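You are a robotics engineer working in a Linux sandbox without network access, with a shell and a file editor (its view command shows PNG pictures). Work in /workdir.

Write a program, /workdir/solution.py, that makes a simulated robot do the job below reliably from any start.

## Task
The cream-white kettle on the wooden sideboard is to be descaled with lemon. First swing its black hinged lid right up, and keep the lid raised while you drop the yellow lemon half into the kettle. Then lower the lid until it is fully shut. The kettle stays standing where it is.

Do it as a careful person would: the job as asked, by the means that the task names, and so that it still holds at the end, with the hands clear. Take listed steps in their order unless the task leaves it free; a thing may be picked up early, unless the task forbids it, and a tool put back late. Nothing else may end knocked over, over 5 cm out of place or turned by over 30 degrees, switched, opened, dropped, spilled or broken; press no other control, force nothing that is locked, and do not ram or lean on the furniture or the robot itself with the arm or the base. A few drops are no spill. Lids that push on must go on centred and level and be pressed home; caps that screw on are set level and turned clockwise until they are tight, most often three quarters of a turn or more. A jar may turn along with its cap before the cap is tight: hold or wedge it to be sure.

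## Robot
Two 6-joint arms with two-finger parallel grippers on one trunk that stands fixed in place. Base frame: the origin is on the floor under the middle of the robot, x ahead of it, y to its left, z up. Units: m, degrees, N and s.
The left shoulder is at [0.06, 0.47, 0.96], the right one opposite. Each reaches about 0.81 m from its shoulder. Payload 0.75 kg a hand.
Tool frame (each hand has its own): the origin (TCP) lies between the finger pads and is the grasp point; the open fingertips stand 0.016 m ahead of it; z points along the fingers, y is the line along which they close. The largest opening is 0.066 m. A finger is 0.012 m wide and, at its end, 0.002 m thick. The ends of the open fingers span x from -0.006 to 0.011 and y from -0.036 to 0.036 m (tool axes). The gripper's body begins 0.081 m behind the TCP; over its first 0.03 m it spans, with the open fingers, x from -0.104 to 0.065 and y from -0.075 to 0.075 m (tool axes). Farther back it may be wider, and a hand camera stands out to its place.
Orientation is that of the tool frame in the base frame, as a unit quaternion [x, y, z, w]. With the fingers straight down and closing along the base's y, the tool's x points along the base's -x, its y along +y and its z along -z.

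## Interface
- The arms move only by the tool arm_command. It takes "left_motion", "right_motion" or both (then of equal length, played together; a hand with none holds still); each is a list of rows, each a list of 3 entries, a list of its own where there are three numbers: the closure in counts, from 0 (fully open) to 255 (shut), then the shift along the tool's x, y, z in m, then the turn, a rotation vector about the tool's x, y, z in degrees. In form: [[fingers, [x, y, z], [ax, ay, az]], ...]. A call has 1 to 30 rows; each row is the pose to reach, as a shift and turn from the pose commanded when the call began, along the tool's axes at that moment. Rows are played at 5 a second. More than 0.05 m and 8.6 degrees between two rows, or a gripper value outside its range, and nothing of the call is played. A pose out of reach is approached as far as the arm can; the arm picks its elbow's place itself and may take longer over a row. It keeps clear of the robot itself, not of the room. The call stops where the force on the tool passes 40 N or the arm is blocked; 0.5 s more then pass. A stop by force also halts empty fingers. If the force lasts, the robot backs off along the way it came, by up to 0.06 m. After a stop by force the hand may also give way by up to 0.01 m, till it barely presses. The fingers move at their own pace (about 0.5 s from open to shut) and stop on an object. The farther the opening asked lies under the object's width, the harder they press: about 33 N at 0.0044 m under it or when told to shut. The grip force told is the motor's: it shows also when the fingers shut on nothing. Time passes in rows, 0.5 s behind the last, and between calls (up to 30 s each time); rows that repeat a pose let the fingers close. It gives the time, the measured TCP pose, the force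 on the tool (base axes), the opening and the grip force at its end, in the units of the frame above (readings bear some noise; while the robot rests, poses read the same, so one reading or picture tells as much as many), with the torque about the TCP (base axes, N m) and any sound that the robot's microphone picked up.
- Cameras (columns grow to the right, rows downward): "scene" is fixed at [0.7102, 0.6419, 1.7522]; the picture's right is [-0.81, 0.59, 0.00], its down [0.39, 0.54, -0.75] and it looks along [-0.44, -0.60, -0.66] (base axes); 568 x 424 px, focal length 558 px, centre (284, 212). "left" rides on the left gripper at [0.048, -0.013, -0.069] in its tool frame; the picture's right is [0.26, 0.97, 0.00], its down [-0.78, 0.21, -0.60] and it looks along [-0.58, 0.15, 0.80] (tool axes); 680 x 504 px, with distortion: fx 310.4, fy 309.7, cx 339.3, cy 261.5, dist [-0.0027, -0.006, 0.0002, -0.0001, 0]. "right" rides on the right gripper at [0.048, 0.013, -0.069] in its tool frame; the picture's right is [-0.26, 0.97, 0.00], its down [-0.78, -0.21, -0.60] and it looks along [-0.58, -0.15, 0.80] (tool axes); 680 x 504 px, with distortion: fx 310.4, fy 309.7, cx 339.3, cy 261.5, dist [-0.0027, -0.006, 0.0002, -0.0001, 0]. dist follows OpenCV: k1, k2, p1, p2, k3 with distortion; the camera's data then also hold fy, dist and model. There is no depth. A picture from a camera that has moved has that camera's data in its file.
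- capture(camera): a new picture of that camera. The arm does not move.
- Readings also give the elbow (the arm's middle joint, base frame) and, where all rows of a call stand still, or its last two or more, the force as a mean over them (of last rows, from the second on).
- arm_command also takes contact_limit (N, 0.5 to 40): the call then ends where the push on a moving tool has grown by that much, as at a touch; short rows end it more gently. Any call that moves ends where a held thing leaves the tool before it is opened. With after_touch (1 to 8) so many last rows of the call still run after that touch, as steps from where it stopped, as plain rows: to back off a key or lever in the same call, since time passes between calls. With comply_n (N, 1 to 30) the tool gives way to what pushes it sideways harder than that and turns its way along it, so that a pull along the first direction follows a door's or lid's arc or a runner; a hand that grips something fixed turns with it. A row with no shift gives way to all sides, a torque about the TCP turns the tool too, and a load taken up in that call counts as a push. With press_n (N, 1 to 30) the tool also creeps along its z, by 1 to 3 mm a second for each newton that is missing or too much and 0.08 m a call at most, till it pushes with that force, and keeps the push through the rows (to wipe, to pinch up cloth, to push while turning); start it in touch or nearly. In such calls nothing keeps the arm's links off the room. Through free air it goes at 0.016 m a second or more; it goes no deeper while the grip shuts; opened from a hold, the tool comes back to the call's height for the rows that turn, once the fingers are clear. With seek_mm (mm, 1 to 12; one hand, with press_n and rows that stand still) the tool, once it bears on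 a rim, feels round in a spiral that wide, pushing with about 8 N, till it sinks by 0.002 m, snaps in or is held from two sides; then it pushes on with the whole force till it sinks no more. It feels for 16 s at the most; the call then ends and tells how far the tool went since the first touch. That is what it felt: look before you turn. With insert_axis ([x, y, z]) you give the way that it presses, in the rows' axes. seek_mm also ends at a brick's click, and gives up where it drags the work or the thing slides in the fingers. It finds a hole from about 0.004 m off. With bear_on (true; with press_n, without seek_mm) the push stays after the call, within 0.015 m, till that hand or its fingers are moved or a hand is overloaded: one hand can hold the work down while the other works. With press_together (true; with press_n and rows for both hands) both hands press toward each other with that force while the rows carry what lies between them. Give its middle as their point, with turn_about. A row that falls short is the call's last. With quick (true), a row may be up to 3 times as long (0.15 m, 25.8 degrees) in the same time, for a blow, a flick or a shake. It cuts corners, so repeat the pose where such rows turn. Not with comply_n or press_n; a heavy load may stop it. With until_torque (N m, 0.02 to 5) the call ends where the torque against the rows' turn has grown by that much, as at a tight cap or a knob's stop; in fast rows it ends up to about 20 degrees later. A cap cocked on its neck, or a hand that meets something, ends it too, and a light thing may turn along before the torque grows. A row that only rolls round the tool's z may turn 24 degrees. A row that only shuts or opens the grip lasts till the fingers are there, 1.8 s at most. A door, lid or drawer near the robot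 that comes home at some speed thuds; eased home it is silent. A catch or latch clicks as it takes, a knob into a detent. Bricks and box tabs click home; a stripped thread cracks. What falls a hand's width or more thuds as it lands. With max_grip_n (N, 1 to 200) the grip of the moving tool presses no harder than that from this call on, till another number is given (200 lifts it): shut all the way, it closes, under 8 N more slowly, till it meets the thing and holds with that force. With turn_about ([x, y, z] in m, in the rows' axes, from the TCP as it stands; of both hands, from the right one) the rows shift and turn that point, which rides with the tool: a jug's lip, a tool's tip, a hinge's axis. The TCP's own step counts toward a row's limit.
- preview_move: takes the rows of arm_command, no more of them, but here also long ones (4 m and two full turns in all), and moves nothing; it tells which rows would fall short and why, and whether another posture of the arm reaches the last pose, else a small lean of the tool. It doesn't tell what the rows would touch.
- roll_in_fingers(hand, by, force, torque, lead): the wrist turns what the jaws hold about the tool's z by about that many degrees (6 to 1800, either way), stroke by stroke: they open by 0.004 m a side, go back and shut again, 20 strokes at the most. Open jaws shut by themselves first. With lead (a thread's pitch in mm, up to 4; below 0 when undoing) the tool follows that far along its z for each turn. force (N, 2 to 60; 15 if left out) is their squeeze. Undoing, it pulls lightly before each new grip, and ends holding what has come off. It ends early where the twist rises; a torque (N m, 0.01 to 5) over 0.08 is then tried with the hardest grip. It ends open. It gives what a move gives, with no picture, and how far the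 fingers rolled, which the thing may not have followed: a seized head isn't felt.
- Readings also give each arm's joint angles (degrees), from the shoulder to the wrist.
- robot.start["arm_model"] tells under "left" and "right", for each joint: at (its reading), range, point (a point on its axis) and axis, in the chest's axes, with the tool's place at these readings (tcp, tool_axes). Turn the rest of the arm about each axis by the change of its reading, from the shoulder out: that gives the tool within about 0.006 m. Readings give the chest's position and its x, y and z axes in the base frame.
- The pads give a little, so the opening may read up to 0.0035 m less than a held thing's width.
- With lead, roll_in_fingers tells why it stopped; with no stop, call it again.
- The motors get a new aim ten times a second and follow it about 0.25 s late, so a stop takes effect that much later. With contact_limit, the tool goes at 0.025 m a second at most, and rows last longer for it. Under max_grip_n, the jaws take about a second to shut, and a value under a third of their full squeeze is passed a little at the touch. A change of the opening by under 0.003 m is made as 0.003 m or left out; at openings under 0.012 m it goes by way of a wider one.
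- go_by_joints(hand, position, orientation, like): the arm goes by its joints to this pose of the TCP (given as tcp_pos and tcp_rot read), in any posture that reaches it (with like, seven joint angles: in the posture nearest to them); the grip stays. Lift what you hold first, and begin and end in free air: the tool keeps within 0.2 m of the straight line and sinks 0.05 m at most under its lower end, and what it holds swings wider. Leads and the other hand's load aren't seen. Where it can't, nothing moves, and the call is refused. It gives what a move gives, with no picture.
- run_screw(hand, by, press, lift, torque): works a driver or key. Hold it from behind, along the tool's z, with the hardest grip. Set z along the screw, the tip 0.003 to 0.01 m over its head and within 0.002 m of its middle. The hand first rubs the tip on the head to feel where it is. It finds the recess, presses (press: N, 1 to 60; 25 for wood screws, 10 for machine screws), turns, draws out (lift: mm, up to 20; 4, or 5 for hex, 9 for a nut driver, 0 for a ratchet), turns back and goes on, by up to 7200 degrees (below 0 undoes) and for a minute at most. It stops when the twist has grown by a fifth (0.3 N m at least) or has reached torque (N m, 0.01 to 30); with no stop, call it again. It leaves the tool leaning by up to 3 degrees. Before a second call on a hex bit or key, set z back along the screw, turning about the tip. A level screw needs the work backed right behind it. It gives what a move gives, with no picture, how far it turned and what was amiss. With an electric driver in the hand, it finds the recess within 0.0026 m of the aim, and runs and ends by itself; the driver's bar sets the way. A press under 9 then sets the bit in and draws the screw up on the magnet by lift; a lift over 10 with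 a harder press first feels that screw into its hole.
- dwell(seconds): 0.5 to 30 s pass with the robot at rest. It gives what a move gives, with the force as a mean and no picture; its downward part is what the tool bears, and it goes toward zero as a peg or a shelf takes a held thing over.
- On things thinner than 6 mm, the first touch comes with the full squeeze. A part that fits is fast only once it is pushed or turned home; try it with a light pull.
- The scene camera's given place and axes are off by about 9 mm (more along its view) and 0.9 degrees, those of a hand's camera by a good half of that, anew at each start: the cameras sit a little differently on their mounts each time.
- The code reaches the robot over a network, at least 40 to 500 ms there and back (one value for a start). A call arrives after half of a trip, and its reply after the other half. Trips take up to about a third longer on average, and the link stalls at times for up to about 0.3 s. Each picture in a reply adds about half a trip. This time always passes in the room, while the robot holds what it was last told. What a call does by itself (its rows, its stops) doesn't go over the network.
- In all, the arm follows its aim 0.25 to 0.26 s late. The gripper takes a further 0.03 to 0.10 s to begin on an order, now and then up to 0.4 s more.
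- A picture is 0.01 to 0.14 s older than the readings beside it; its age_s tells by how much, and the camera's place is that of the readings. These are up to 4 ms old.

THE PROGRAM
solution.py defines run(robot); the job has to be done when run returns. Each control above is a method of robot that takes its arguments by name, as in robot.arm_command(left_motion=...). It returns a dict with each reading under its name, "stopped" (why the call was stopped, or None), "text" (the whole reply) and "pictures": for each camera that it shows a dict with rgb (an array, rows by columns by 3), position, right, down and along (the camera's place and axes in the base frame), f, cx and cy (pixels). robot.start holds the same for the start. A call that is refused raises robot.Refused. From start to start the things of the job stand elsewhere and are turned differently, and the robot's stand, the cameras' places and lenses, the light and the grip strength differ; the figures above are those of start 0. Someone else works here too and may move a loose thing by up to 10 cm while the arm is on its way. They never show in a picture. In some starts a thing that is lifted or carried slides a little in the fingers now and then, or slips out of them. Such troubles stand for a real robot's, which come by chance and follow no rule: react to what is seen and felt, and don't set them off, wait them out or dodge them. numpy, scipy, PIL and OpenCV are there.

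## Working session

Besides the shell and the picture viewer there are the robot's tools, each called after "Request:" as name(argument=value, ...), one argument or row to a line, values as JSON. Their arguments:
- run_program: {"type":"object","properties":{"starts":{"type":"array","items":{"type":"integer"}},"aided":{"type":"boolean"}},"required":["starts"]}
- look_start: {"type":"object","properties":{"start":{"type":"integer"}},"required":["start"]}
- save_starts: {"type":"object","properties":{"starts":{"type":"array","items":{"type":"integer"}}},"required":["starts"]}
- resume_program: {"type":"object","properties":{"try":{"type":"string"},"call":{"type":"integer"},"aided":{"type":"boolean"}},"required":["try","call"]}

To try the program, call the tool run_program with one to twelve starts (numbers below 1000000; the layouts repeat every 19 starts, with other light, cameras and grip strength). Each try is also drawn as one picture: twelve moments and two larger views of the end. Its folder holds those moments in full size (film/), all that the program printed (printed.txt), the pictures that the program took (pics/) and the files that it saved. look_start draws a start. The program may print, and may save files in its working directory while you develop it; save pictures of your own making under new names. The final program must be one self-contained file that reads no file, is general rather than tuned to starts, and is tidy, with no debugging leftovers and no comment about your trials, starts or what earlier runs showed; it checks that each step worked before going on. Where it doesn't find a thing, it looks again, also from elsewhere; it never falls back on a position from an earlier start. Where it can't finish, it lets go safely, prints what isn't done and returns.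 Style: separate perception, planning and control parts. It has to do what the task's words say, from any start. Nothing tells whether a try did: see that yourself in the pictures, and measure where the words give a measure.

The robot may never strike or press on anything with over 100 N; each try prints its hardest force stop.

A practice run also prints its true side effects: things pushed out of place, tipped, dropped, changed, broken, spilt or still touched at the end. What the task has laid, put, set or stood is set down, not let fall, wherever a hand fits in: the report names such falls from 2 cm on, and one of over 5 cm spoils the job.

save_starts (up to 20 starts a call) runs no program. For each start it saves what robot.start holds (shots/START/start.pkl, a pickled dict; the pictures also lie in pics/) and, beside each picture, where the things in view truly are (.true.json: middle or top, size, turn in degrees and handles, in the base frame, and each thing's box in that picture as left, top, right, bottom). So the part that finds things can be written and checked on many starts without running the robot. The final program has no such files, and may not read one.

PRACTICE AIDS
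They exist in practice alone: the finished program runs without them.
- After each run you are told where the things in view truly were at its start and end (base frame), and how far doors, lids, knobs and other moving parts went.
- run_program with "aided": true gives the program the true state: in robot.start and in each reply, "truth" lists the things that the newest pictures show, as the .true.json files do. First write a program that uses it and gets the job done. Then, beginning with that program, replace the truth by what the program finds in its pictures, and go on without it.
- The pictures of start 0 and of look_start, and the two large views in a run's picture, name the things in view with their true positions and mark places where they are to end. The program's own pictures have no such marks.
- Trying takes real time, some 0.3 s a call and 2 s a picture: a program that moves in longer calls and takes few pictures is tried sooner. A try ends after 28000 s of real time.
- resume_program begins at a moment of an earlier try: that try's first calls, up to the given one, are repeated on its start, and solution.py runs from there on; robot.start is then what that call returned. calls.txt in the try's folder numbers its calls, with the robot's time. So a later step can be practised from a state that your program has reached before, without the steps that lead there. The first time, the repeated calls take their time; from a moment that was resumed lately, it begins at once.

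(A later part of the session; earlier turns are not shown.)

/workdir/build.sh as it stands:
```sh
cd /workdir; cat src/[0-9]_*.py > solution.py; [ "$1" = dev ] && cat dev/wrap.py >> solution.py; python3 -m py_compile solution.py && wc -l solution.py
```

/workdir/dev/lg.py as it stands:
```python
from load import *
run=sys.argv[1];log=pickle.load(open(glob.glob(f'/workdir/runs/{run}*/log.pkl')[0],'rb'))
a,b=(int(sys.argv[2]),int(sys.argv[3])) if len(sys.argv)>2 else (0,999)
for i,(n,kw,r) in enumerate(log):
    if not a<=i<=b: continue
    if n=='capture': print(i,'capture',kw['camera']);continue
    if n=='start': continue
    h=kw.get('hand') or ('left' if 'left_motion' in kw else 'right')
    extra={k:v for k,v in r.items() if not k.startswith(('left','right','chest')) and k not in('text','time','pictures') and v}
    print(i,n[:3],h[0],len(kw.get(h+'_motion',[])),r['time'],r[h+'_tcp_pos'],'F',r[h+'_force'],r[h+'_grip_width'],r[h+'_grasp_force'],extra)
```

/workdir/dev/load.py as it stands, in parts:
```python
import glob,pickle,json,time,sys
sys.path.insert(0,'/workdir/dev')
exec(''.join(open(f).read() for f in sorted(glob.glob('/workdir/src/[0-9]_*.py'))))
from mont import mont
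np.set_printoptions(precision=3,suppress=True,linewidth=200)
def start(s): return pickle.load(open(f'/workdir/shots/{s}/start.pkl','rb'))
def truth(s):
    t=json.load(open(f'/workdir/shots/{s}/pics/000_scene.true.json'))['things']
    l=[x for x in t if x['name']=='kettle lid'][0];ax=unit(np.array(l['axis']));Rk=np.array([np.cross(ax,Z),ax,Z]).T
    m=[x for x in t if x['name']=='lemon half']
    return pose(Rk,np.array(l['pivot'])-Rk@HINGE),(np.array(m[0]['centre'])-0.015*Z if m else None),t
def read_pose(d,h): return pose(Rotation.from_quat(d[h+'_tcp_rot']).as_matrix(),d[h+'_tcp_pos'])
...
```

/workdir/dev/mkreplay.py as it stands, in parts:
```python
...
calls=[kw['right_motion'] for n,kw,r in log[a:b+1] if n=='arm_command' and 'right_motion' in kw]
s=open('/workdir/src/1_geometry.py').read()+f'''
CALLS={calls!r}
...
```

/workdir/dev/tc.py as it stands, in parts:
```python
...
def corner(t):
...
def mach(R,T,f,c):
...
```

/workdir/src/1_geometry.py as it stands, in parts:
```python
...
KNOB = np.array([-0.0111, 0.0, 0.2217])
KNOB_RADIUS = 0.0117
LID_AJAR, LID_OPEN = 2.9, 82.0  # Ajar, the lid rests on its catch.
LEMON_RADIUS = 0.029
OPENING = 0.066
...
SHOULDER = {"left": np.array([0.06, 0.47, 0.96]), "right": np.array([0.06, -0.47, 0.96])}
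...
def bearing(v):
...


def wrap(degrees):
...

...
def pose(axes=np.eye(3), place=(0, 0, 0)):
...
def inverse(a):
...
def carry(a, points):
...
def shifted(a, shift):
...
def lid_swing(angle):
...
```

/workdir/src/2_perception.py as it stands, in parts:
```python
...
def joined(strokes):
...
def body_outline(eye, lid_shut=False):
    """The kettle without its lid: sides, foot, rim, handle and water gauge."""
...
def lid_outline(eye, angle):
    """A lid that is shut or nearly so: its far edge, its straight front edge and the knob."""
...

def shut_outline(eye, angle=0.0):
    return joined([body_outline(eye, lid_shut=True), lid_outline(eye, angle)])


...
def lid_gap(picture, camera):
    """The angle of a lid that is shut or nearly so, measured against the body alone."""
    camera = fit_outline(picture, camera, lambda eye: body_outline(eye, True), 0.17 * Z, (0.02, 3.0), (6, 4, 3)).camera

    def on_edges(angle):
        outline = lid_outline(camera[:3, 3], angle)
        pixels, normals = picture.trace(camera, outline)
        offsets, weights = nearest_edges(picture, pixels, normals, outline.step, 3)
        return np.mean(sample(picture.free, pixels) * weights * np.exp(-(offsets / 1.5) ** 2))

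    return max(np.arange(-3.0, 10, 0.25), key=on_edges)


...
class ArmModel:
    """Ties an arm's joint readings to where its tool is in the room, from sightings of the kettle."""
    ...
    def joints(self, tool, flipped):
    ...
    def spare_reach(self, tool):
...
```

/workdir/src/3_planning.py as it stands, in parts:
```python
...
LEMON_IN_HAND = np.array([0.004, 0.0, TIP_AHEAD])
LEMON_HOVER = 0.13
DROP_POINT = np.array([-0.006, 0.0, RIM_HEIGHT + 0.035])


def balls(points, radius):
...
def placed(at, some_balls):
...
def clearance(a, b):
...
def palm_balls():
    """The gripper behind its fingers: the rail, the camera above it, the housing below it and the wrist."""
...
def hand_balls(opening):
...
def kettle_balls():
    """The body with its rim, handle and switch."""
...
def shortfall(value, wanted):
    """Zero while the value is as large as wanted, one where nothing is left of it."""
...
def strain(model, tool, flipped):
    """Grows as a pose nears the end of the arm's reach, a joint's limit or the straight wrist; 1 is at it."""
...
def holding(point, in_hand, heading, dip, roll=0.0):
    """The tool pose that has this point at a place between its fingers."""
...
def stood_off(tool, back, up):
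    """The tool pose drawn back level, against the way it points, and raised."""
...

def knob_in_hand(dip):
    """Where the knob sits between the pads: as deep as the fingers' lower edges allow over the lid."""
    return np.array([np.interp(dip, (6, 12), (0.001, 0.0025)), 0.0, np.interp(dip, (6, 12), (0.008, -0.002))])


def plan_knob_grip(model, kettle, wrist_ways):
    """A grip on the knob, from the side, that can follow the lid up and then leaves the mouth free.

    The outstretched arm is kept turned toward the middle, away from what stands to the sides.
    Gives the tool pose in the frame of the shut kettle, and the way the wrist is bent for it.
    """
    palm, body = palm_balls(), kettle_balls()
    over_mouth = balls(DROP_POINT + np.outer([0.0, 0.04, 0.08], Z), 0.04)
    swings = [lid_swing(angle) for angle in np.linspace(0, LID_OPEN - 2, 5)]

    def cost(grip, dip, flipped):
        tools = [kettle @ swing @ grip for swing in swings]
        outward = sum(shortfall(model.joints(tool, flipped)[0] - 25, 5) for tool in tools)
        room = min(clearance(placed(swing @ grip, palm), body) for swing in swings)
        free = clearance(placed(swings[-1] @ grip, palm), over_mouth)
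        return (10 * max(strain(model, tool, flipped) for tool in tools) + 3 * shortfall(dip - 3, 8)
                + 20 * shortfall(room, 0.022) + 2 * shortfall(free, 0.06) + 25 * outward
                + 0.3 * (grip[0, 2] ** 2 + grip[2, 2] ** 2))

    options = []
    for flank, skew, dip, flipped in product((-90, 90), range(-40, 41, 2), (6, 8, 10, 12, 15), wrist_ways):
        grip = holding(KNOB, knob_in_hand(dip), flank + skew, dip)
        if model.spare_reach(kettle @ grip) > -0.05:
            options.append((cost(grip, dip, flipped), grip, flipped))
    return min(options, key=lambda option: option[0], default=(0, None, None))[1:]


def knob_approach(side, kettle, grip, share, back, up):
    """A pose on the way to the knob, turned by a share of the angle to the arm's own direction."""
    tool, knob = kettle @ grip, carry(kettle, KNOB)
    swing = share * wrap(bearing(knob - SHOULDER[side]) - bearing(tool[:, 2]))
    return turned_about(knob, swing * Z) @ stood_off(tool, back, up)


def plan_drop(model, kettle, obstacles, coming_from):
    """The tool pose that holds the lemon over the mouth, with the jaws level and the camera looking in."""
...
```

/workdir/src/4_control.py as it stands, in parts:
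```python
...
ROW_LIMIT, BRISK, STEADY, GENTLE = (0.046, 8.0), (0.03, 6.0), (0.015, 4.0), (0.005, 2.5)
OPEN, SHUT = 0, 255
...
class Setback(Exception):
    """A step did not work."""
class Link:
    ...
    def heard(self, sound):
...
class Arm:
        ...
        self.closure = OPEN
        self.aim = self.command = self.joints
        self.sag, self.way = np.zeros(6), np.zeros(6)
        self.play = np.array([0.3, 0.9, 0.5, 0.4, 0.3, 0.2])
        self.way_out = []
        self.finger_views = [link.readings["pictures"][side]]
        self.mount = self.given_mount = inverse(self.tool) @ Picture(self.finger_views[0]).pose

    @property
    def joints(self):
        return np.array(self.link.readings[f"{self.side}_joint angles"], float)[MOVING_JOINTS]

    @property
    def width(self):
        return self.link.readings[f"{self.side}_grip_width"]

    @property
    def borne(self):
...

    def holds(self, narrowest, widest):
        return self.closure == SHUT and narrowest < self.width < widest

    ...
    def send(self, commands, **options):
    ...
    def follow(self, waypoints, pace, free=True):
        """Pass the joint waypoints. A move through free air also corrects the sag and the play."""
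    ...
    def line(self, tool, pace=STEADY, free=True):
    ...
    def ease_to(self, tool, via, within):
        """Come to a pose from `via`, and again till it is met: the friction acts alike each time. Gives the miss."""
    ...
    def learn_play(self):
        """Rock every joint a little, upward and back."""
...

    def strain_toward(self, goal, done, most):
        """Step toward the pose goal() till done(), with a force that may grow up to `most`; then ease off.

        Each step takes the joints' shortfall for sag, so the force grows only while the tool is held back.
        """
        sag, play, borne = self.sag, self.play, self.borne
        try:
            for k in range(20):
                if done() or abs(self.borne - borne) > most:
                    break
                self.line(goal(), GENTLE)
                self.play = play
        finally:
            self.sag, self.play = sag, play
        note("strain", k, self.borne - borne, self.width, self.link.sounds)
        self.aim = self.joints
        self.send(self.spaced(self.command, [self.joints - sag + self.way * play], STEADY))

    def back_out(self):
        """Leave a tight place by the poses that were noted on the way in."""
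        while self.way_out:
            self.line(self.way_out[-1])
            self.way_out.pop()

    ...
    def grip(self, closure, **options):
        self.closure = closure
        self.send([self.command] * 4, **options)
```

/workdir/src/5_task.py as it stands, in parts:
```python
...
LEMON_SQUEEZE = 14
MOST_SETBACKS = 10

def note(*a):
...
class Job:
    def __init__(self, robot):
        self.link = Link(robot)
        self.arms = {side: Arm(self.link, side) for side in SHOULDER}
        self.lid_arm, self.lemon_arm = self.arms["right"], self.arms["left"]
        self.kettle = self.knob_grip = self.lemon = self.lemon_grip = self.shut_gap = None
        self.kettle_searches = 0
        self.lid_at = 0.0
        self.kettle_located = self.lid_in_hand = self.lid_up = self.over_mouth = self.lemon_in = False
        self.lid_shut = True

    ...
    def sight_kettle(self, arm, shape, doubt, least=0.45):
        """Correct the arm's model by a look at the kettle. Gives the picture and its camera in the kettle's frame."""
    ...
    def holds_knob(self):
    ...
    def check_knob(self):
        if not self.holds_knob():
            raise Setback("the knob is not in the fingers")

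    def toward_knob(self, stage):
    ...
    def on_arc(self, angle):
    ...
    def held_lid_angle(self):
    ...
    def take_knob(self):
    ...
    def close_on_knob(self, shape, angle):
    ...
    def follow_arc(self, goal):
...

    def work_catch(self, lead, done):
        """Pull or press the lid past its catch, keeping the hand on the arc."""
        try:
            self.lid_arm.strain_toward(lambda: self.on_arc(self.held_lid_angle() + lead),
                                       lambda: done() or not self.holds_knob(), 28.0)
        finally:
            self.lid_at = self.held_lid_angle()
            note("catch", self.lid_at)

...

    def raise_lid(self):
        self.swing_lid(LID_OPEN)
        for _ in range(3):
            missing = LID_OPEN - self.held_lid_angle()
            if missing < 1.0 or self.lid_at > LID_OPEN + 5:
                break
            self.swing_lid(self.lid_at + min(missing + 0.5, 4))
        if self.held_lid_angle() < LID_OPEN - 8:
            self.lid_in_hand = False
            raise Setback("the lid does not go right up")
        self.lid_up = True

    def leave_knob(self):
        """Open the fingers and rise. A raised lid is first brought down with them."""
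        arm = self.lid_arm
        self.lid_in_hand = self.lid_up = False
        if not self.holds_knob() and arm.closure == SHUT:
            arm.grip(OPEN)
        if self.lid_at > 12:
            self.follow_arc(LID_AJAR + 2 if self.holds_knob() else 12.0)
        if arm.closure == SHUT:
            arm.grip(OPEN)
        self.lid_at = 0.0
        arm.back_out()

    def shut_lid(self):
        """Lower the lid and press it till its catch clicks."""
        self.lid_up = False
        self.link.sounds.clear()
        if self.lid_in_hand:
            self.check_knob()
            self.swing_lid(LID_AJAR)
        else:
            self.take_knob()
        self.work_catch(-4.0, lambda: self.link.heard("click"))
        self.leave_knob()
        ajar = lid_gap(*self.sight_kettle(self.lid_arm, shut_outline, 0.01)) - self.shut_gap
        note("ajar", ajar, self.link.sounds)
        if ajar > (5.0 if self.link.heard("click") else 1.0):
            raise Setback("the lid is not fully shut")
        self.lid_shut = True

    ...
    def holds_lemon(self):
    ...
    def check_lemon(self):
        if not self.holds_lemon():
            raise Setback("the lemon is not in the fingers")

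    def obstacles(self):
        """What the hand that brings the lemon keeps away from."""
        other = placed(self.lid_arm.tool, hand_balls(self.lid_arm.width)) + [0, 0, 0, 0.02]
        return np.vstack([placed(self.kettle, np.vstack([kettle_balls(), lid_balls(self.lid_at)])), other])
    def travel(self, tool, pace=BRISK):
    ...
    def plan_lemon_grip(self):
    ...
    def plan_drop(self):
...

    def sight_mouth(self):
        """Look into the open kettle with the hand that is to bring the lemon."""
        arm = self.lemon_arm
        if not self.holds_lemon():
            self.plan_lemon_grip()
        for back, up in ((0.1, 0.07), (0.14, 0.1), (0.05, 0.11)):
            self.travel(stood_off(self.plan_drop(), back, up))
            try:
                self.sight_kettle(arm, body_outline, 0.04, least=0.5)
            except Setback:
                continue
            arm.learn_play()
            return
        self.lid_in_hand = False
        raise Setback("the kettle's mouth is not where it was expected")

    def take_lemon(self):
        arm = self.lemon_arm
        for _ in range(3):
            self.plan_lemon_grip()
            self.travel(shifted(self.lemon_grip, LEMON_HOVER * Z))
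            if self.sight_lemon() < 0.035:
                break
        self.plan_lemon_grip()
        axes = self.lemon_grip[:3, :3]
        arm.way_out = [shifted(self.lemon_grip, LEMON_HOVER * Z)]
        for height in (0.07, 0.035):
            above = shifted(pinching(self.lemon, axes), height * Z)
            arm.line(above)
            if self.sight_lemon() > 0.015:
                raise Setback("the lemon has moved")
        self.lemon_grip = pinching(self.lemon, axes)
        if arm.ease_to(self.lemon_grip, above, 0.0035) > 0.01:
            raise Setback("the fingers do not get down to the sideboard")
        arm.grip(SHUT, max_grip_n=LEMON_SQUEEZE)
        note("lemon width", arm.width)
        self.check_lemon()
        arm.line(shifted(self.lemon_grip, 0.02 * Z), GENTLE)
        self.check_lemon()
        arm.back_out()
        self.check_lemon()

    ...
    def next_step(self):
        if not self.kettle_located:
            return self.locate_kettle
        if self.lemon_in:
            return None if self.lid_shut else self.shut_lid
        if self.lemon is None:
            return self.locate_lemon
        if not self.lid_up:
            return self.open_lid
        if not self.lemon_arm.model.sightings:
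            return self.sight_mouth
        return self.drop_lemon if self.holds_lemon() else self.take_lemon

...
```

View /workdir/runs/012_start17/film.png

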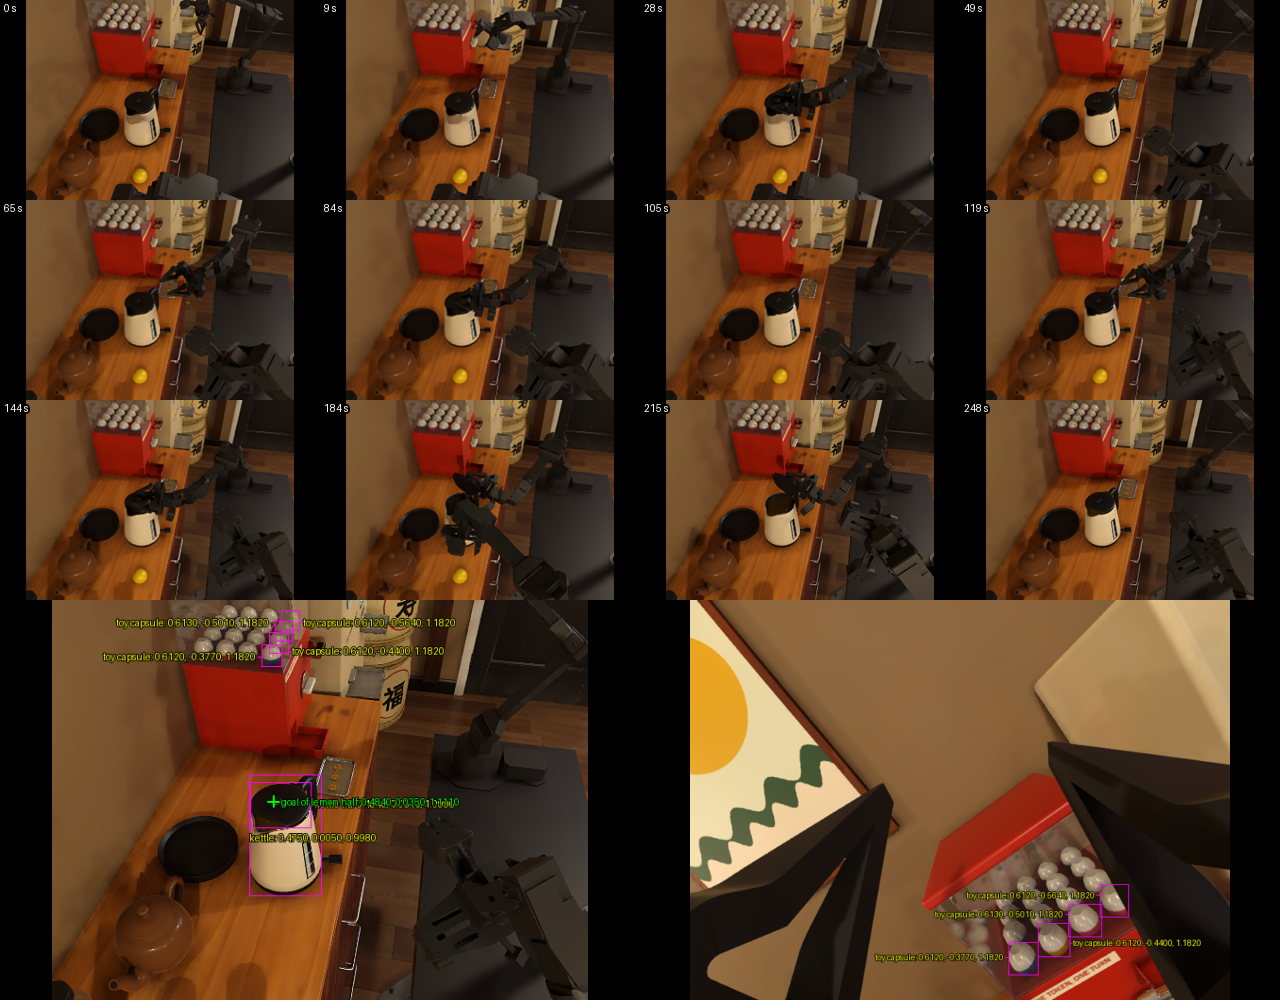

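```bash
cd /workdir; cp -r src src_v12; python3 - <<'E'
import re
p='src/3_planning.py';s=open(p).read()
a=s.index('def knob_in_hand');b=s.index('def knob_approach')
s=s[:a]+'''def knob_in_hand(dip):
    """Where the knob sits between the pads: as deep as the fingers' lower edges allow over the lid."""
    return np.array([np.interp(dip, (6, 12), (0.001, 0.0025)), 0.0, np.interp(dip, (6, 12), (0.008, 0.004))])


def plan_knob_grip(model, kettle, top, wrist_ways):
    """A grip on the knob, from the side, that can follow the lid up to the angle `top` and leaves the mouth free.

    The outstretched arm is kept turned toward the middle, away from what stands to the sides.
    Gives the tool pose in the frame of the shut kettle, and the way the wrist is bent for it.
    """
    palm, body = palm_balls(), kettle_balls()
    over_mouth = balls(DROP_POINT + np.outer([0.0, 0.04, 0.08], Z), 0.04)
    swings = [lid_swing(angle) for angle in np.linspace(0, top - 2, 5)]

    def cost(grip, dip, flipped):
        tools = [kettle @ swing @ grip for swing in swings]
        outward = sum(shortfall(model.joints(tool, flipped)[0] - 25, 5) for tool in tools)
        room = min(clearance(placed(swing @ grip, palm), body) for swing in swings)
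        free = clearance(placed(lid_swing(LID_OPEN) @ grip, palm), over_mouth)
        return (10 * max(strain(model, tool, flipped) for tool in tools) + 3 * shortfall(dip - 3, 8)
                + 20 * shortfall(room, 0.022) + 2 * shortfall(free, 0.06) * (top == LID_OPEN) + 25 * outward
                + 2 * shortfall(model.spare_reach(tools[0]), 0.06) + 0.3 * (grip[0, 2] ** 2 + grip[2, 2] ** 2))

    options = []
    for flank, skew, dip, flipped in product((-90, 90), range(-40, 41, 2), (6, 8, 10, 12, 15), wrist_ways):
        grip = holding(KNOB, knob_in_hand(dip), flank + skew, dip)
        if model.spare_reach(kettle @ grip) > -0.05:
            options.append((cost(grip, dip, flipped), grip, flipped))
    return min(options, key=lambda option: option[0], default=(0, None, None))[1:]


def plan_hold_down(model, kettle, obstacles):
    """The tool pose that lays the lower edge of the shut fingers across the spout, clear of the lid."""
    palm, point = palm_balls(), carry(kettle, SPOUT)
    outward = bearing(point - SHOULDER[model.side])

    def cost(tool, skew, dip):
        tools = (tool, stood_off(tool, 0.04, 0.04))
        return (10 * max(strain(model, t, False) for t in tools) + ((dip - 22) / 15) ** 2
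                + (wrap(bearing(tool[:, 2]) - outward) / 90) ** 2 + (skew / 120) ** 2
                + 10 * shortfall(min(clearance(placed(t, palm), obstacles) for t in tools), 0.025))

    options = []
    for skew, dip in product(range(-100, 101, 5), (20, 25, 30)):
        tool = holding(point, FINGER_EDGE, bearing(kettle[:, 0]) + skew, dip)
        options.append((cost(tool, skew, dip), tool))
    return min(options, key=lambda option: option[0])[1]


'''+s[b:]
s=s.replace('''LEMON_HOVER = 0.13
''','''LEMON_HOVER = 0.13
FINGER_EDGE = np.array([-0.004, 0.0, 0.007])
''')
open(p,'w').write(s)
p='src/1_geometry.py';s=open(p).read()
s=s.replace('''KNOB_RADIUS = 0.0117
''','''SPOUT = np.array([-0.063, 0.0, 0.199])
''')
open(p,'w').write(s)
E
grep -n KNOB_RADIUS src/*.py; cat dev/tc.py | head -30
cat > dev/th2.py <<'E'
from tc import *
R=ArmModel('right');Lm=ArmModel('left');palm=palm_balls()
for s in range(19):
    K,L,t=truth(s);c=corner(t)
    g,f=plan_knob_grip(R,K,LID_OPEN,(False,True));g2,_=plan_knob_grip(R,K,25,(f,))
    out=[]
    for gg,top in ((g,82),(g2,25)):
        A=np.linspace(0,top,9);T=[K@lid_swing(a)@gg for a in A]
        out+=['| hd',round(bearing(gg[:,2])),round(np.degrees(np.arcsin(-gg[2,2]))),'mach',round(1000*min(mach(R,x,f,c) for x in T)),'spare',round(1000*R.spare_reach(T[0])),'body',round(1000*min(clearance(placed(lid_swing(a)@gg,palm),kettle_balls()) for a in A))]
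    other=placed(K@g2,hand_balls(0.023))
    ob=np.vstack([placed(K,kettle_balls()),other+[0,0,0,0.02]])
    h=plan_hold_down(Lm,K,ob);hk=inverse(K)@h
    cl=min(clearance(placed(h,hand_balls(0)),placed(K@lid_swing(a)@g2,hand_balls(0.023))) for a in (0,12,25))
    clo=clearance(placed(stood_off(h,0.04,0.04),hand_balls(OPENING)),other)
    print(s,round(bearing(K[:,0])),int(f),*out,'| hold',round(bearing(hk[:,2])),round(np.degrees(np.arcsin(-hk[2,2]))),'cl',round(1000*cl),round(1000*clo),round(1000*clearance(placed(h,palm),other)),'spare',round(1000*Lm.spare_reach(h)),Lm.joints(h,False).round())
E
cd dev; python3 th2.py
```

```text
from load import *
def corner(t):
    k=[x for x in t if x['name']=='capsule knob']
    return np.array(k[0]['centre'][:2])+[0.01,0.17] if k else None
def elbow(side,j):
    b=turn(SENSE[side]*j[0]*Z)@turn((j[1]+UPPER_ARM_BEND)*Y);return SHOULDER[side]+UPPER_ARM*b[:,2]
def boxd(p,c):
    d=np.stack([c[0]-p[:,0],p[:,1]-c[1]],1);return np.where((d>0).any(1),np.linalg.norm(np.maximum(d,0),axis=1),d.max(1))
def mach(R,T,f,c):
    w=wrist_place(T);e=elbow('right',R.joints(T,f));return boxd(np.linspace(e,w,40),c).min()
if __name__=='__main__':
  R=ArmModel('right')
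  for s in range(19):
    K,L,t=truth(s);c=corner(t);g,f=plan_knob_grip(R,K,(False,True))
    print(s,K[:2,3].round(3),round(bearing(K[:,0])),c,round(bearing((K@g)[:,2])),round(np.degrees(np.arcsin(-g[2,2]))),f,[round(1000*mach(R,K@lid_swing(a)@g,f,c)) for a in (0,20,40,60,82)] if c is not None else None)
  K,L,t=truth(1);c=corner(t);hand=hand_balls(.023);over=balls(DROP_POINT+np.outer([0.0,0.04,0.08],Z),0.04)
  for h in list(range(10,160,10)):
    for dip in (6,12,20):
      g=holding(KNOB,KNOB_IN_HAND,h,dip);A=np.linspace(0,82,9);T=[K@lid_swing(a)@g for a in A]
      J=np.array([R.joints(x,False) for x in T])
      body=min(clearance(placed(lid_swing(a)@g,hand[hand[:,2]<-0.05]),kettle_balls(a)) for a in A)
      print(h,dip,'mach',round(1000*min(mach(R,x,False,c) for x in T)),'spare',round(1000*min(R.spare_reach(x) for x in T)),'q5',J[:,4].min().round(),J[:,4].max().round(),'q4',J[[0,-1],3].round(),'q6',J[[0,-1],5].round(),'body',round(1000*body),'free',round(1000*clearance(placed(lid_swing(82)@g,hand[hand[:,2]<-0.08]),over)))
0 0 1 | hd 96 6 mach 62 spare 75 body 29 | hd 90 12 mach 104 spare 82 body 32 | hold -35 20 cl 18 55 82 spare 134 [  62.   14.   89.  -70.   27. -102.]
1 0 1 | hd 60 6 mach 52 spare 215 body 34 | hd 84 12 mach 94 spare 158 body 33 | hold -40 20 cl 16 52 79 spare 123 [  69.   16.   86.  -69.   29. -103.]
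2 -87 0 | hd 90 12 mach 374 spare 106 body 32 | hd 90 12 mach 421 spare 106 body 32 | hold -5 20 cl 18 38 50 spare 55 [ 34.  32.  60.  68.  59. 100.]
3 -104 0 | hd 118 10 mach 373 spare 47 body 21 | hd 124 12 mach 364 spare 60 body 25 | hold 35 20 cl 23 41 47 spare 194 [ 28.   1. 106.  78.  39.  88.]
4 0 1 | hd 66 6 mach 60 spare 196 body 33 | hd 90 12 mach 87 spare 133 body 32 | hold -40 20 cl 18 52 81 spare 140 [  67.   12.   91.  -71.   27. -101.]
5 -93 0 | hd 98 12 mach 364 spare 60 body 31 | hd 98 12 mach 380 spare 60 body 31 | hold 5 20 cl 21 42 50 spare 129 [29. 14. 87. 74. 58. 88.]
6 -92 0 | hd 98 12 mach 321 spare 59 body 31 | hd 98 12 mach 345 spare 59 body 31 | hold 5 20 cl 21 42 50 spare 118 [28. 17. 84. 73. 57. 90.]
7 0 1 | hd 104 6 mach 118 spare 49 body 28 | hd 90 12 mach 161 spare 77 body 32 | hold -35 20 cl 18 55 82 spare 212 [ 63.  -3. 110. -80.  27. -91.]
8 0 1 | hd 90 12 mach 118 spare 151 body 32 | hd 90 12 mach 178 spare 151 body 32 | hold -40 20 cl 18 52 81 spare 207 [ 75.  -2. 109. -79.  33. -89.]
9 0 1 | hd 104 6 mach 117 spare 50 body 28 | hd 90 12 mach 160 spare 78 body 32 | hold -35 20 cl 18 55 82 spare 210 [ 64.  -2. 110. -80.  27. -91.]
10 0 1 | hd 104 6 mach 119 spare 47 body 28 | hd 90 12 mach 162 spare 75 body 32 | hold -35 20 cl 18 55 82 spare 213 [ 63.  -3. 110. -80.  27. -91.]
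11 -81 0 | hd 92 12 mach 452 spare 63 body 32 | hd 92 12 mach 492 spare 63 body 32 | hold 0 20 cl 19 37 46 spare 104 [29. 20. 79. 72. 52. 94.]
12 -96 0 | hd 116 12 mach 383 spare 49 body 23 | hd 120 12 mach 380 spare 59 body 29 | hold 30 20 cl 22 42 49 spare 250 [ 30. -11. 119.  81.  34.  87.]
13 -93 0 | hd 104 12 mach 339 spare 62 body 30 | hd 104 12 mach 354 spare 62 body 30 | hold 15 20 cl 23 42 45 spare 157 [29.  9. 96. 76. 47. 89.]
14 0 1 | hd 90 12 mach 116 spare 118 body 32 | hd 90 12 mach 178 spare 118 body 32 | hold -40 20 cl 18 52 81 spare 246 [ 73. -10. 118. -81.  31. -88.]
15 0 1 | hd 90 12 mach 104 spare 134 body 32 | hd 90 12 mach 158 spare 134 body 32 | hold -40 20 cl 18 52 81 spare 200 [ 71.  -0. 107. -79.  29. -91.]
16 -1 0 | hd 114 10 mach 94 spare 43 body 28 | hd 90 12 mach 142 spare 111 body 32 | hold -35 20 cl 18 55 82 spare 159 [ 66.   8.  96. -75.  29. -96.]
17 -109 0 | hd 118 10 mach 401 spare 36 body 21 | hd 126 12 mach 388 spare 53 body 22 | hold 35 20 cl 23 43 51 spare 120 [26. 16. 85. 73. 47. 94.]
18 -89 0 | hd 90 12 mach 428 spare 60 body 32 | hd 90 12 mach 442 spare 60 body 32 | hold -5 20 cl 18 38 50 spare 126 [30. 15. 86. 73. 63. 87.]
```

```bash
cd /workdir; python3 - <<'E'
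p='src/3_planning.py';s=open(p).read()
s=s.replace('def plan_knob_grip(model, kettle, top, wrist_ways):','def plan_knob_grip(model, kettle, wrist_ways):')
s=s.replace('that can follow the lid up to the angle `top` and leaves the mouth free.','that can follow the lid up and then leaves the mouth free.')
s=s.replace('np.linspace(0, top - 2, 5)','np.linspace(0, LID_OPEN - 2, 5)')
s=s.replace('placed(lid_swing(LID_OPEN) @ grip, palm), over_mouth','placed(swings[-1] @ grip, palm), over_mouth')
s=s.replace(' * (top == LID_OPEN)','')
open(p,'w').write(s)

p='src/4_control.py';s=open(p).read()
a=s.index('    def strain_toward');b=s.index('    def back_out')
s=s[:a]+s[b:]
a=s.index('    @property\n    def borne');b=s.index('    def holds(')
s=s[:a]+s[b:]
s+='''    def release(self):
        if self.closure != OPEN:
            self.grip(OPEN)

'''
s=s.replace('''        self.send([self.command] * 4, **options)

''','''        self.send([self.command] * 4, **options)

''')
open(p,'w').write(s)

p='src/5_task.py';s=open(p).read()
a=s.index('    def work_catch');b=s.index('    def raise_lid')
s=s[:a]+'''    def work_catch(self, way, done):
        """Pull (way 1) or press (way -1) the lid ever harder, by aiming ever farther along its arc, till done()."""
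        arm = self.lid_arm
        for k in range(12):
            self.lid_at += 4.0 * way
            held = self.held_lid_angle()
            axes = self.on_arc(np.clip(self.lid_at, held - 10, held + 10))[:3, :3]
            arm.follow([arm.model.joints(pose(axes, self.on_arc(self.lid_at)[:3, 3]), arm.flipped)], GENTLE, free=False)
            off = inverse(self.on_arc(self.held_lid_angle())) @ arm.tool
            note("catch", round(self.lid_at), round(self.held_lid_angle(), 1), arm.width, (off[:3, 3] * 1000).round(), round(np.linalg.norm(self.link.readings[f"{arm.side}_force"])), ((self.lemon_arm.tool - self.rest)[:3, 3] * 1000).round() if way > 0 else "")
            self.check_knob()
            if done():
                return
        raise Setback("the lid's catch does not give way")

    def hold_kettle_down(self):
        """Lay the free hand's fingers on the spout: the catch may hold more than the kettle weighs."""
        arm = self.lemon_arm
        self.sight_from_afar(plan_hold_down(arm.model, self.kettle, self.obstacles()), covered_outline)
        rest = plan_hold_down(arm.model, self.kettle, self.obstacles())
        near, over = stood_off(rest, 0.04, 0.04), shifted(rest, 0.015 * Z)
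        arm.way_out = [stood_off(rest, 0.1, 0.07)]
        arm.line(near)
        self.sight_kettle(arm, covered_outline, 0.01)
        arm.grip(SHUT)
        arm.way_out.append(near)
        if arm.ease_to(over, near, 0.004) > 0.008:
            raise Setback("the fingers do not get over the spout")
        arm.way_out.append(over)
        arm.line(shifted(rest, -0.012 * Z), GENTLE, free=False)
        note("spout", (arm.tool - rest)[:3, 3] * 1000)
        self.rest = arm.tool
        if arm.tool[2, 3] < rest[2, 3] - 0.008:
            raise Setback("the fingers missed the spout")

    def free_catch(self):
        """Pull the lid off its catch and rest it there. The pull twists the knob in the pads, so it is gripped anew."""
        self.take_knob()
        self.hold_kettle_down()
        self.lid_shut = self.mouth_seen = False
        spout = self.lemon_arm.tool[2, 3]
        self.work_catch(1, lambda: self.held_lid_angle() > 10 + 750 * max(0.0, self.lemon_arm.tool[2, 3] - spout))
        self.follow_arc(LID_AJAR + 2.5)
        self.lid_arm.release()
        self.lemon_arm.back_out()
        self.lemon_arm.release()
        self.link.sounds.clear()
        self.close_on_knob(ajar_outline, LID_AJAR)
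        if self.link.heard("click"):
            raise Setback("the lid has latched again")
        self.lid_in_hand = True

'''+s[b:]
s=s.replace('''        self.work_catch(-4.0, lambda: self.link.heard("click"))
''','''        self.work_catch(-1, lambda: self.link.heard("click"))
        self.follow_arc(0.0)
''')
s=s.replace('''        if not self.holds_knob() and arm.closure == SHUT:
            arm.grip(OPEN)
''','''        if not self.holds_knob():
            arm.release()
''')
s=s.replace('''        if arm.closure == SHUT:
            arm.grip(OPEN)
        self.lid_at = 0.0
''','''        arm.release()
        self.lid_at = 0.0
''')
a=s.index('    def sight_mouth');b=s.index('    def take_lemon')
s=s[:a]+'''    def sight_from_afar(self, goal, shape):
        """Bring the free hand toward a pose at the kettle, as far as it is safe before it has seen the kettle."""
        arm = self.lemon_arm
        for back, up in ((0.1, 0.07), (0.14, 0.1), (0.05, 0.11)):
            self.travel(stood_off(goal, back, up))
            try:
                self.sight_kettle(arm, shape, 0.04, least=0.5)
            except Setback:
                continue
            arm.learn_play()
            return
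        self.lid_in_hand = False
        raise Setback("the kettle is not where it was expected")

    def sight_mouth(self):
        self.plan_lemon_grip()
        self.sight_from_afar(self.plan_drop(), body_outline)
        self.mouth_seen = True

'''+s[b:]
s=s.replace('''        if not self.holds_lemon():
            self.lemon = None
            if arm.closure == SHUT:
                arm.grip(OPEN)
        arm.back_out()
''','''        if not self.holds_lemon() and arm.width > 0.004:
            arm.release()
        arm.back_out()
        if not self.holds_lemon():
            self.lemon = None
            arm.release()
''')
s=s.replace('''            return self.open_lid
        if not self.lemon_arm.model.sightings:
''','''            return self.put_lemon_back if self.holds_lemon() else self.open_lid
        if not self.mouth_seen:
''')
s=s.replace('''        self.kettle_located = self.lid_in_hand = self.lid_up = self.over_mouth = self.lemon_in = False
''','''        self.kettle_located = self.lid_in_hand = self.lid_up = False
        self.mouth_seen = self.over_mouth = self.lemon_in = False
''')
s=s.replace('MOST_SETBACKS = 10','MOST_SETBACKS = 3')
open(p,'w').write(s)

p='src/2_perception.py';s=open(p).read()
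s=s.replace('''def shut_outline(eye, angle=0.0):
    return joined([body_outline(eye, lid_shut=True), lid_outline(eye, angle)])
''','''def covered_outline(eye):
    """What is seen of the kettle's body while the lid is down."""
    return body_outline(eye, lid_shut=True)


def shut_outline(eye, angle=0.0):
    return joined([covered_outline(eye), lid_outline(eye, angle)])
''')
s=s.replace('lambda eye: body_outline(eye, True), 0.17','covered_outline, 0.17')
open(p,'w').write(s)
E
sh build.sh dev
```

```text
1484 solution.py
```

Request:
run_program(
  starts=[1],
)

```text
start 1: the program ran to its end; ended at 417 s after 208 calls; force stops 0; side effects: none; picture: runs/013_start1/film.png
truly, at the start (base frame, m): kettle lid middle [0.433, -0.056, 1.099], turned to -0.0 degrees (shut 0.0, open 82.0); lemon half middle [0.365, 0.123, 0.915], turned -21.0 degrees; kettle middle [0.461, -0.057, 0.998], turned 0.0 degrees; tea cup middle [0.4, 0.443, 0.944], turned 0.0 degrees; capsule knob middle [0.51, -0.46, 1.02], turned to -0.0 degrees (shut 0.0, open 360.0); toy capsule middle [0.563, -0.451, 1.182], turned -1.0 degrees; toy capsule middle [0.562, -0.514, 1.182], turned 2.0 degrees; toy capsule middle [0.562, -0.39, 1.182], turned 0.0 degrees; tea cup middle [0.4, 0.323, 0.944], turned 5.0 degrees; toy capsule middle [0.562, -0.327, 1.182], turned 7.0 degrees; beer ticket key middle [0.436, -0.755, 1.17], slid to -0.0 (shut 0.0, open 0.004); tea cup middle [0.51, 0.373, 0.944], turned 0.0 degrees; toy capsule middle [0.621, -0.513, 1.182], turned 3.0 degrees; toy capsule middle [0.62, -0.39, 1.182], turned -4.0 degrees; brass token middle [0.38, -0.26, 0.905], turned -160.0 degrees; green tea bottle cap middle [0.64, 0.52, 1.111], turned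 -90.0 degrees
truly, at the end (base frame, m): kettle lid middle [0.46, -0.074, 1.099], turned to -0.0 degrees (shut 0.0, open 82.0); kettle middle [0.488, -0.077, 0.998], turned -4.0 degrees; tea cup middle [0.4, 0.323, 0.944], turned 5.0 degrees; tea cup middle [0.4, 0.443, 0.944], turned 0.0 degrees
truly, parts that move: kettle lid turns from 0 (shut) to 82 (open) degrees: -0 at the start, -0 to 78 on the way, -0 at the end; capsule knob turns from 0 (shut) to 360 (open) degrees: -0 at the start, -0 to -0 on the way, -0 at the end; beer ticket key slides from 0 (shut) to 4 (open) mm: -0 at the start, -0 to -0 on the way, -0 at the end; candle drawer slides from 0 (shut) to 320 (open) mm: 0 at the start, 0 to 0 on the way, 0 at the end; kettle switch turns from 0 (shut) to 14 (open) degrees: -0 at the start, -0 to -0 on the way, 0 at the end; guest stick drawer slides from 0 (shut) to 320 (open) mm: 0 at the start, 0 to 0 on the way, 0 at the end
12 10.9 0.023 [0.0, -1.0, -0.0] 11 [-0.0, -0.0, -1.0]
lid 5.4 4.7 0.023 [-0.0, 0.4, -0.3] [0.3, -0.3, 0.3] 11
sight right 0.76 74 [0.8, -0.2, 2.0] 0.309
ease [-2.2, 0.5, 2.0] 0.793
ease [-0.4, 1.0, 0.2] 0.167
knob 0.023 [-0.4, 0.4, -1.3]
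lid 22.7 21.8 0.023 [0.8, -3.1, 1.0] [0.3, -0.6, 0.4] 13
lid 42.4 40.7 0.023 [1.6, -5.8, 1.1] [0.3, -1.2, 1.0] 18
lid 62.2 59.3 0.023 [1.9, -6.6, 0.7] [0.5, -1.6, 1.7] 24
lid 82.0 75.0 0.023 [2.0, -4.7, -4.5] [2.6, -3.4, 4.5] 17
lid 86.0 70.3 0.022 [2.6, -4.7, -4.5] [3.3, -7.8, 11.4] 9
Setback: the lid does not follow the hand.
lid 4.9 2.6 0.023 [-2.5, 9.9, 1.9] [-1.2, -1.6, 3.9] 11
kettle [0.444, -0.051] -3.8 0.817
lemons [0.355, 0.132, 0.892, 0.94]
sight right 0.78 66 [-32.1, 45.6, -10.3] 3.6
grip 56.0 6.0 True [0.1, 0.7, 0.6, 1.1, 0.0, 0.5] 0.0
sight right 0.77 89 [1.6, -4.9, 6.2] 4.7
sight right 0.68 67 [0.936, -0.183, -0.628] 3.3
ease [1.6, -0.7, -1.1] 0.705
ease [-1.2, 1.2, 0.6] 0.417
ease [-0.055, -0.232, 0.737] 0.235
knob 0.022 [-0.226, -0.504, 0.396]
sight left 0.7 81 [-1.0, 24.1, 3.6] 5.3
sight left 0.69 37 [1.9, 2.1, -2.5] 1.4
ease [-0.1, -0.3, -2.2] 0.539
spout [-0.6, -1.5, -3.8]
catch 4 4.0 0.022 [-0.0, 1.0, 0.0] 12 [-1.0, -0.0, 1.0]
catch 8 9.0 0.022 [-0.0, 1.0, -0.0] 7 [-0.0, -0.0, 1.0]
catch 12 11.5 0.022 [-0.0, 1.0, -0.0] 5 [-0.0, -0.0, 1.0]
lid 5.4 4.5 0.021 [-0.0, 0.4, -0.4] [0.2, -0.4, 0.6] 4
sight right 0.72 73 [0.0, -1.4, 6.4] 2.1
ease [-3.3, 0.6, 4.8] 1.7
ease [-1.3, 1.9, -0.5] 0.422
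ease [-1.3, 0.9, 0.8] 0.224
ease [0.503, -0.805, -0.411] 0.431
knob 0.023 [-0.3, -0.2, -2.0]
lid 22.7 23.2 0.023 [0.0, -0.2, 0.1] [-0.1, -0.1, 0.5] 19
lid 42.4 43.0 0.023 [0.0, -0.2, -0.4] [-0.9, 0.2, 0.2] 20
lid 62.2 63.4 0.023 [0.1, -0.4, -2.0] [-0.6, 1.1, 0.1] 22
lid 82.0 81.6 0.023 [-0.4, 2.5, -5.6] [0.3, 1.3, 0.9] 20
sight left 0.76 105 [-18.5, -5.4, 4.3] 3.7
lemons [0.342, 0.142, 0.901, 0.873]
lemons [0.342, 0.14, 0.903, 0.873]
lemons [0.342, 0.139, 0.904, 0.805]
ease [1.8, 2.0, 0.7] 0.373
lemon width 0.053
ease [0.902, 0.242, -0.571] 0.288
lemon width 0.053
dropped ['thud']
lemons
lemons
lid 62.2 62.0 0.023 [-0.6, 2.6, -0.7] [-1.4, -0.2, 0.5] 24
lid 42.4 42.8 0.023 [-1.2, 4.2, 1.5] [-0.8, -0.3, 0.9] 20
lid 22.7 21.7 0.023 [-1.3, 5.1, 2.1] [-0.5, -1.4, 1.9] 17
lid 2.9 2.9 0.023 [-1.2, 4.6, 0.4] [-0.5, -0.2, 1.9] 7
catch -1 1.8 0.023 [-2.0, 6.0, -1.0] 9 
catch -5 0.1 0.023 [-2.0, 8.0, -1.0] 12 
lid 0.0 0.0 0.023 [-1.8, 7.3, -0.0] [-0.7, -0.7, -1.1] 13
sight right 0.85 134 [-7.6, 3.0, 0.6] 0.494
ajar -0.75 ['click']
```

```bash
cd /workdir; head -24 runs/013_start1/printed.txt; python3 dev/lg.py 013_start1 10 62 | cut -c1-130
```

```text
kettle [0.421, -0.054] 0.063 0.851
lemons [0.354, 0.127, 0.898, 0.957]
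sight right 0.83 121 [-33.3, 18.5, -6.7] 5.4
grip 58.0 6.0 True [0.2, 0.7, 0.5, 0.1, 0.2, 1.1] 0.0
sight right 0.84 95 [3.2, -0.7, 4.1] 1.8
sight right 0.8 80 [-0.313, 0.12, -0.302] 0.255
ease [-2.2, 0.8, -0.6] 0.597
ease [0.64, -0.196, 0.736] 0.419
knob 0.023 [0.286, 0.445, 0.548]
sight left 0.83 72 [-5.1, 9.5, -4.5] 3.7
sight left 0.71 40 [6.4, 2.3, 1.0] 1.8
ease [0.705, -0.607, 0.847] 0.408
spout [2.0, 0.3, -4.2]
catch 4 0.2 0.023 [0.0, 0.0, 1.0] 13 [-1.0, -1.0, -1.0]
catch 8 1.7 0.022 [0.0, 1.0, 2.0] 15 [0.0, -1.0, -0.0]
catch 12 2.7 0.022 [1.0, 0.0, 3.0] 26 [1.0, 0.0, 1.0]
catch 16 4.3 0.022 [0.0, 0.0, 5.0] 27 [2.0, 1.0, 2.0]
catch 20 11.1 0.022 [0.0, -1.0, 6.0] 18 [3.0, 2.0, 1.0]
lid 5.4 5.1 0.021 [0.1, -0.5, 0.9] [0.4, -0.2, 0.9] 18
sight right 0.76 78 [-0.335, -0.177, -0.295] 0.563
ease [-0.332, 0.474, 0.244] 2.1
ease [0.713, 0.487, -0.305] 0.443
knob 0.023 [-0.4, 0.8, -1.8]
lid 22.7 22.1 0.023 [0.6, -2.2, 0.7] [0.2, -0.4, -0.2] 13
10 capture right
11 arm r 9 24.8 [0.4393, -0.0869, 1.1696] F [-10.3, -8.9, -1.2] 0.066 0.0 {}
12 capture right
13 arm r 9 28.6 [0.4386, -0.0813, 1.1379] F [1.4, 2.0, 6.1] 0.066 0.0 {}
14 capture right
15 arm r 5 31.5 [0.4361, -0.0806, 1.1207] F [0.0, 2.2, 5.8] 0.066 0.0 {}
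16 arm r 5 33.2 [0.4392, -0.0799, 1.1365] F [2.0, -1.9, -8.7] 0.066 0.1 {}
17 arm r 5 34.9 [0.4384, -0.081, 1.1219] F [0.3, 3.1, 7.6] 0.066 0.0 {}
18 arm r 4 36.8 [0.4383, -0.0809, 1.1214] F [-1.4, 2.6, 3.7] 0.0228 30.0 {}
19 arm l 20 41.6 [0.4195, 0.3021, 1.1458] F [-0.1, 0.2, 6.2] 0.066 0.0 {}
20 arm l 20 46.3 [0.2821, 0.0168, 1.1663] F [0.0, 0.5, 4.9] 0.066 0.1 {}
21 capture left
22 arm l 3 48.6 [0.2743, 0.0209, 1.1851] F [2.2, -2.7, -6.9] 0.066 0.1 {}
23 arm l 3 49.9 [0.2679, 0.0267, 1.204] F [2.3, -2.0, -7.2] 0.066 0.1 {}
24 arm l 3 51.2 [0.2783, 0.0225, 1.1853] F [-1.5, -1.1, 5.3] 0.066 0.0 {}
25 arm l 3 52.5 [0.2826, 0.018, 1.1671] F [-0.8, -0.4, 6.5] 0.066 0.0 {}
26 arm l 7 54.7 [0.3324, -0.0323, 1.1503] F [-6.9, 12.6, -4.5] 0.066 0.1 {}
27 capture left
28 arm l 4 57.7 [0.3328, -0.0338, 1.1512] F [-5.5, 11.2, -4.3] 0.0 21.7 {}
29 arm l 11 60.6 [0.3556, -0.0637, 1.128] F [-8.2, 14.8, -4.0] 0.0 21.7 {}
30 arm l 7 62.9 [0.3567, -0.064, 1.1086] F [-0.5, -5.2, 10.0] 0.0 21.9 {}
31 arm r 3 64.2 [0.4399, -0.0807, 1.1226] F [-5.0, -6.7, -10.2] 0.0228 30.5 {}
32 arm r 3 65.5 [0.4416, -0.0799, 1.1263] F [-7.7, -7.5, -10.2] 0.0224 30.0 {}
33 arm r 3 66.7 [0.4431, -0.0787, 1.1302] F [-20.6, -13.5, -7.0] 0.022 30.0 {}
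34 arm r 3 68.1 [0.4447, -0.0769, 1.1321] F [-21.6, -14.3, -8.3] 0.022 30.1 {}
35 arm r 3 69.3 [0.448, -0.0754, 1.141] F [-14.7, -7.4, -6.1] 0.022 30.1 {}
36 arm r 9 71.9 [0.4414, -0.0805, 1.1305] F [13.1, 12.0, 2.3] 0.0214 29.8 {}
37 arm r 4 73.6 [0.4411, -0.0812, 1.1294] F [9.9, 9.2, 1.4] 0.0656 0.0 {}
38 arm l 3 74.9 [0.3537, -0.0635, 1.1176] F [-2.8, 10.0, -14.6] 0.0 21.8 {}
39 arm l 5 76.6 [0.3275, -0.0351, 1.1585] F [7.7, -15.5, 3.5] 0.0 22.2 {}
40 arm l 7 78.7 [0.2839, 0.0108, 1.1835] F [5.3, -10.4, 1.4] 0.0 22.0 {}
41 arm l 4 80.6 [0.283, 0.0105, 1.183] F [4.4, -10.0, -0.3] 0.066 0.0 {}
42 arm r 3 81.9 [0.4379, -0.0816, 1.1395] F [5.8, 4.3, 4.7] 0.066 0.0 {}
43 capture right
44 arm r 4 84.1 [0.4394, -0.0807, 1.1261] F [-0.1, 2.9, 5.3] 0.066 0.0 {}
45 arm r 4 85.7 [0.4387, -0.079, 1.1352] F [1.6, -2.2, -6.9] 0.066 0.0 {}
46 arm r 3 87.0 [0.4404, -0.0804, 1.1258] F [0.3, 3.3, 5.1] 0.066 0.0 {}
47 arm r 4 89.2 [0.4398, -0.0804, 1.1241] F [-1.9, 2.1, 5.5] 0.0228 29.9 {}
48 arm r 10 92.1 [0.4519, -0.0774, 1.1584] F [-11.3, -3.0, -5.6] 0.0228 29.7 {}
49 arm r 10 94.8 [0.4706, -0.0749, 1.1807] F [-14.3, -2.9, -5.3] 0.0228 30.1 {}
50 arm r 10 97.6 [0.4951, -0.0728, 1.1935] F [-19.5, -7.3, -9.1] 0.0228 29.9 {}
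51 arm r 10 100.3 [0.517, -0.0738, 1.1971] F [18.1, 9.4, 17.6] 0.0228 29.8 {}
52 arm r 3 101.6 [0.5108, -0.0741, 1.1971] F [-0.6, 5.4, 7.2] 0.0222 30.1 {}
53 arm l 20 106.3 [0.3393, 0.4357, 1.4809] F [-0.1, -3.5, -5.0] 0.066 0.0 {}
54 arm l 1 107.2 [0.3388, 0.4364, 1.4816] F [0.2, -3.6, -3.3] 0.066 0.0 {}
55 arm r 20 111.9 [0.4674, -0.0736, 1.1663] F [15.4, 9.5, 5.3] 0.0222 30.3 {}
56 arm r 15 115.6 [0.4488, -0.0847, 1.1229] F [7.4, 2.9, 4.3] 0.0226 30.0 {}
57 arm r 4 117.3 [0.4431, -0.0792, 1.1231] F [5.2, 5.1, 2.8] 0.0656 0.1 {}
58 arm r 5 119.0 [0.4347, -0.0833, 1.1641] F [2.2, -2.4, -7.7] 0.0656 0.0 {}
59 arm r 9 121.5 [0.3841, -0.1554, 1.2208] F [8.9, 10.6, 3.0] 0.0656 0.1 {}
60 arm r 15 125.2 [0.2704, -0.3311, 1.5626] F [-2.6, 5.8, -3.7] 0.0656 0.0 {}
61 capture scene
62 capture scene
```

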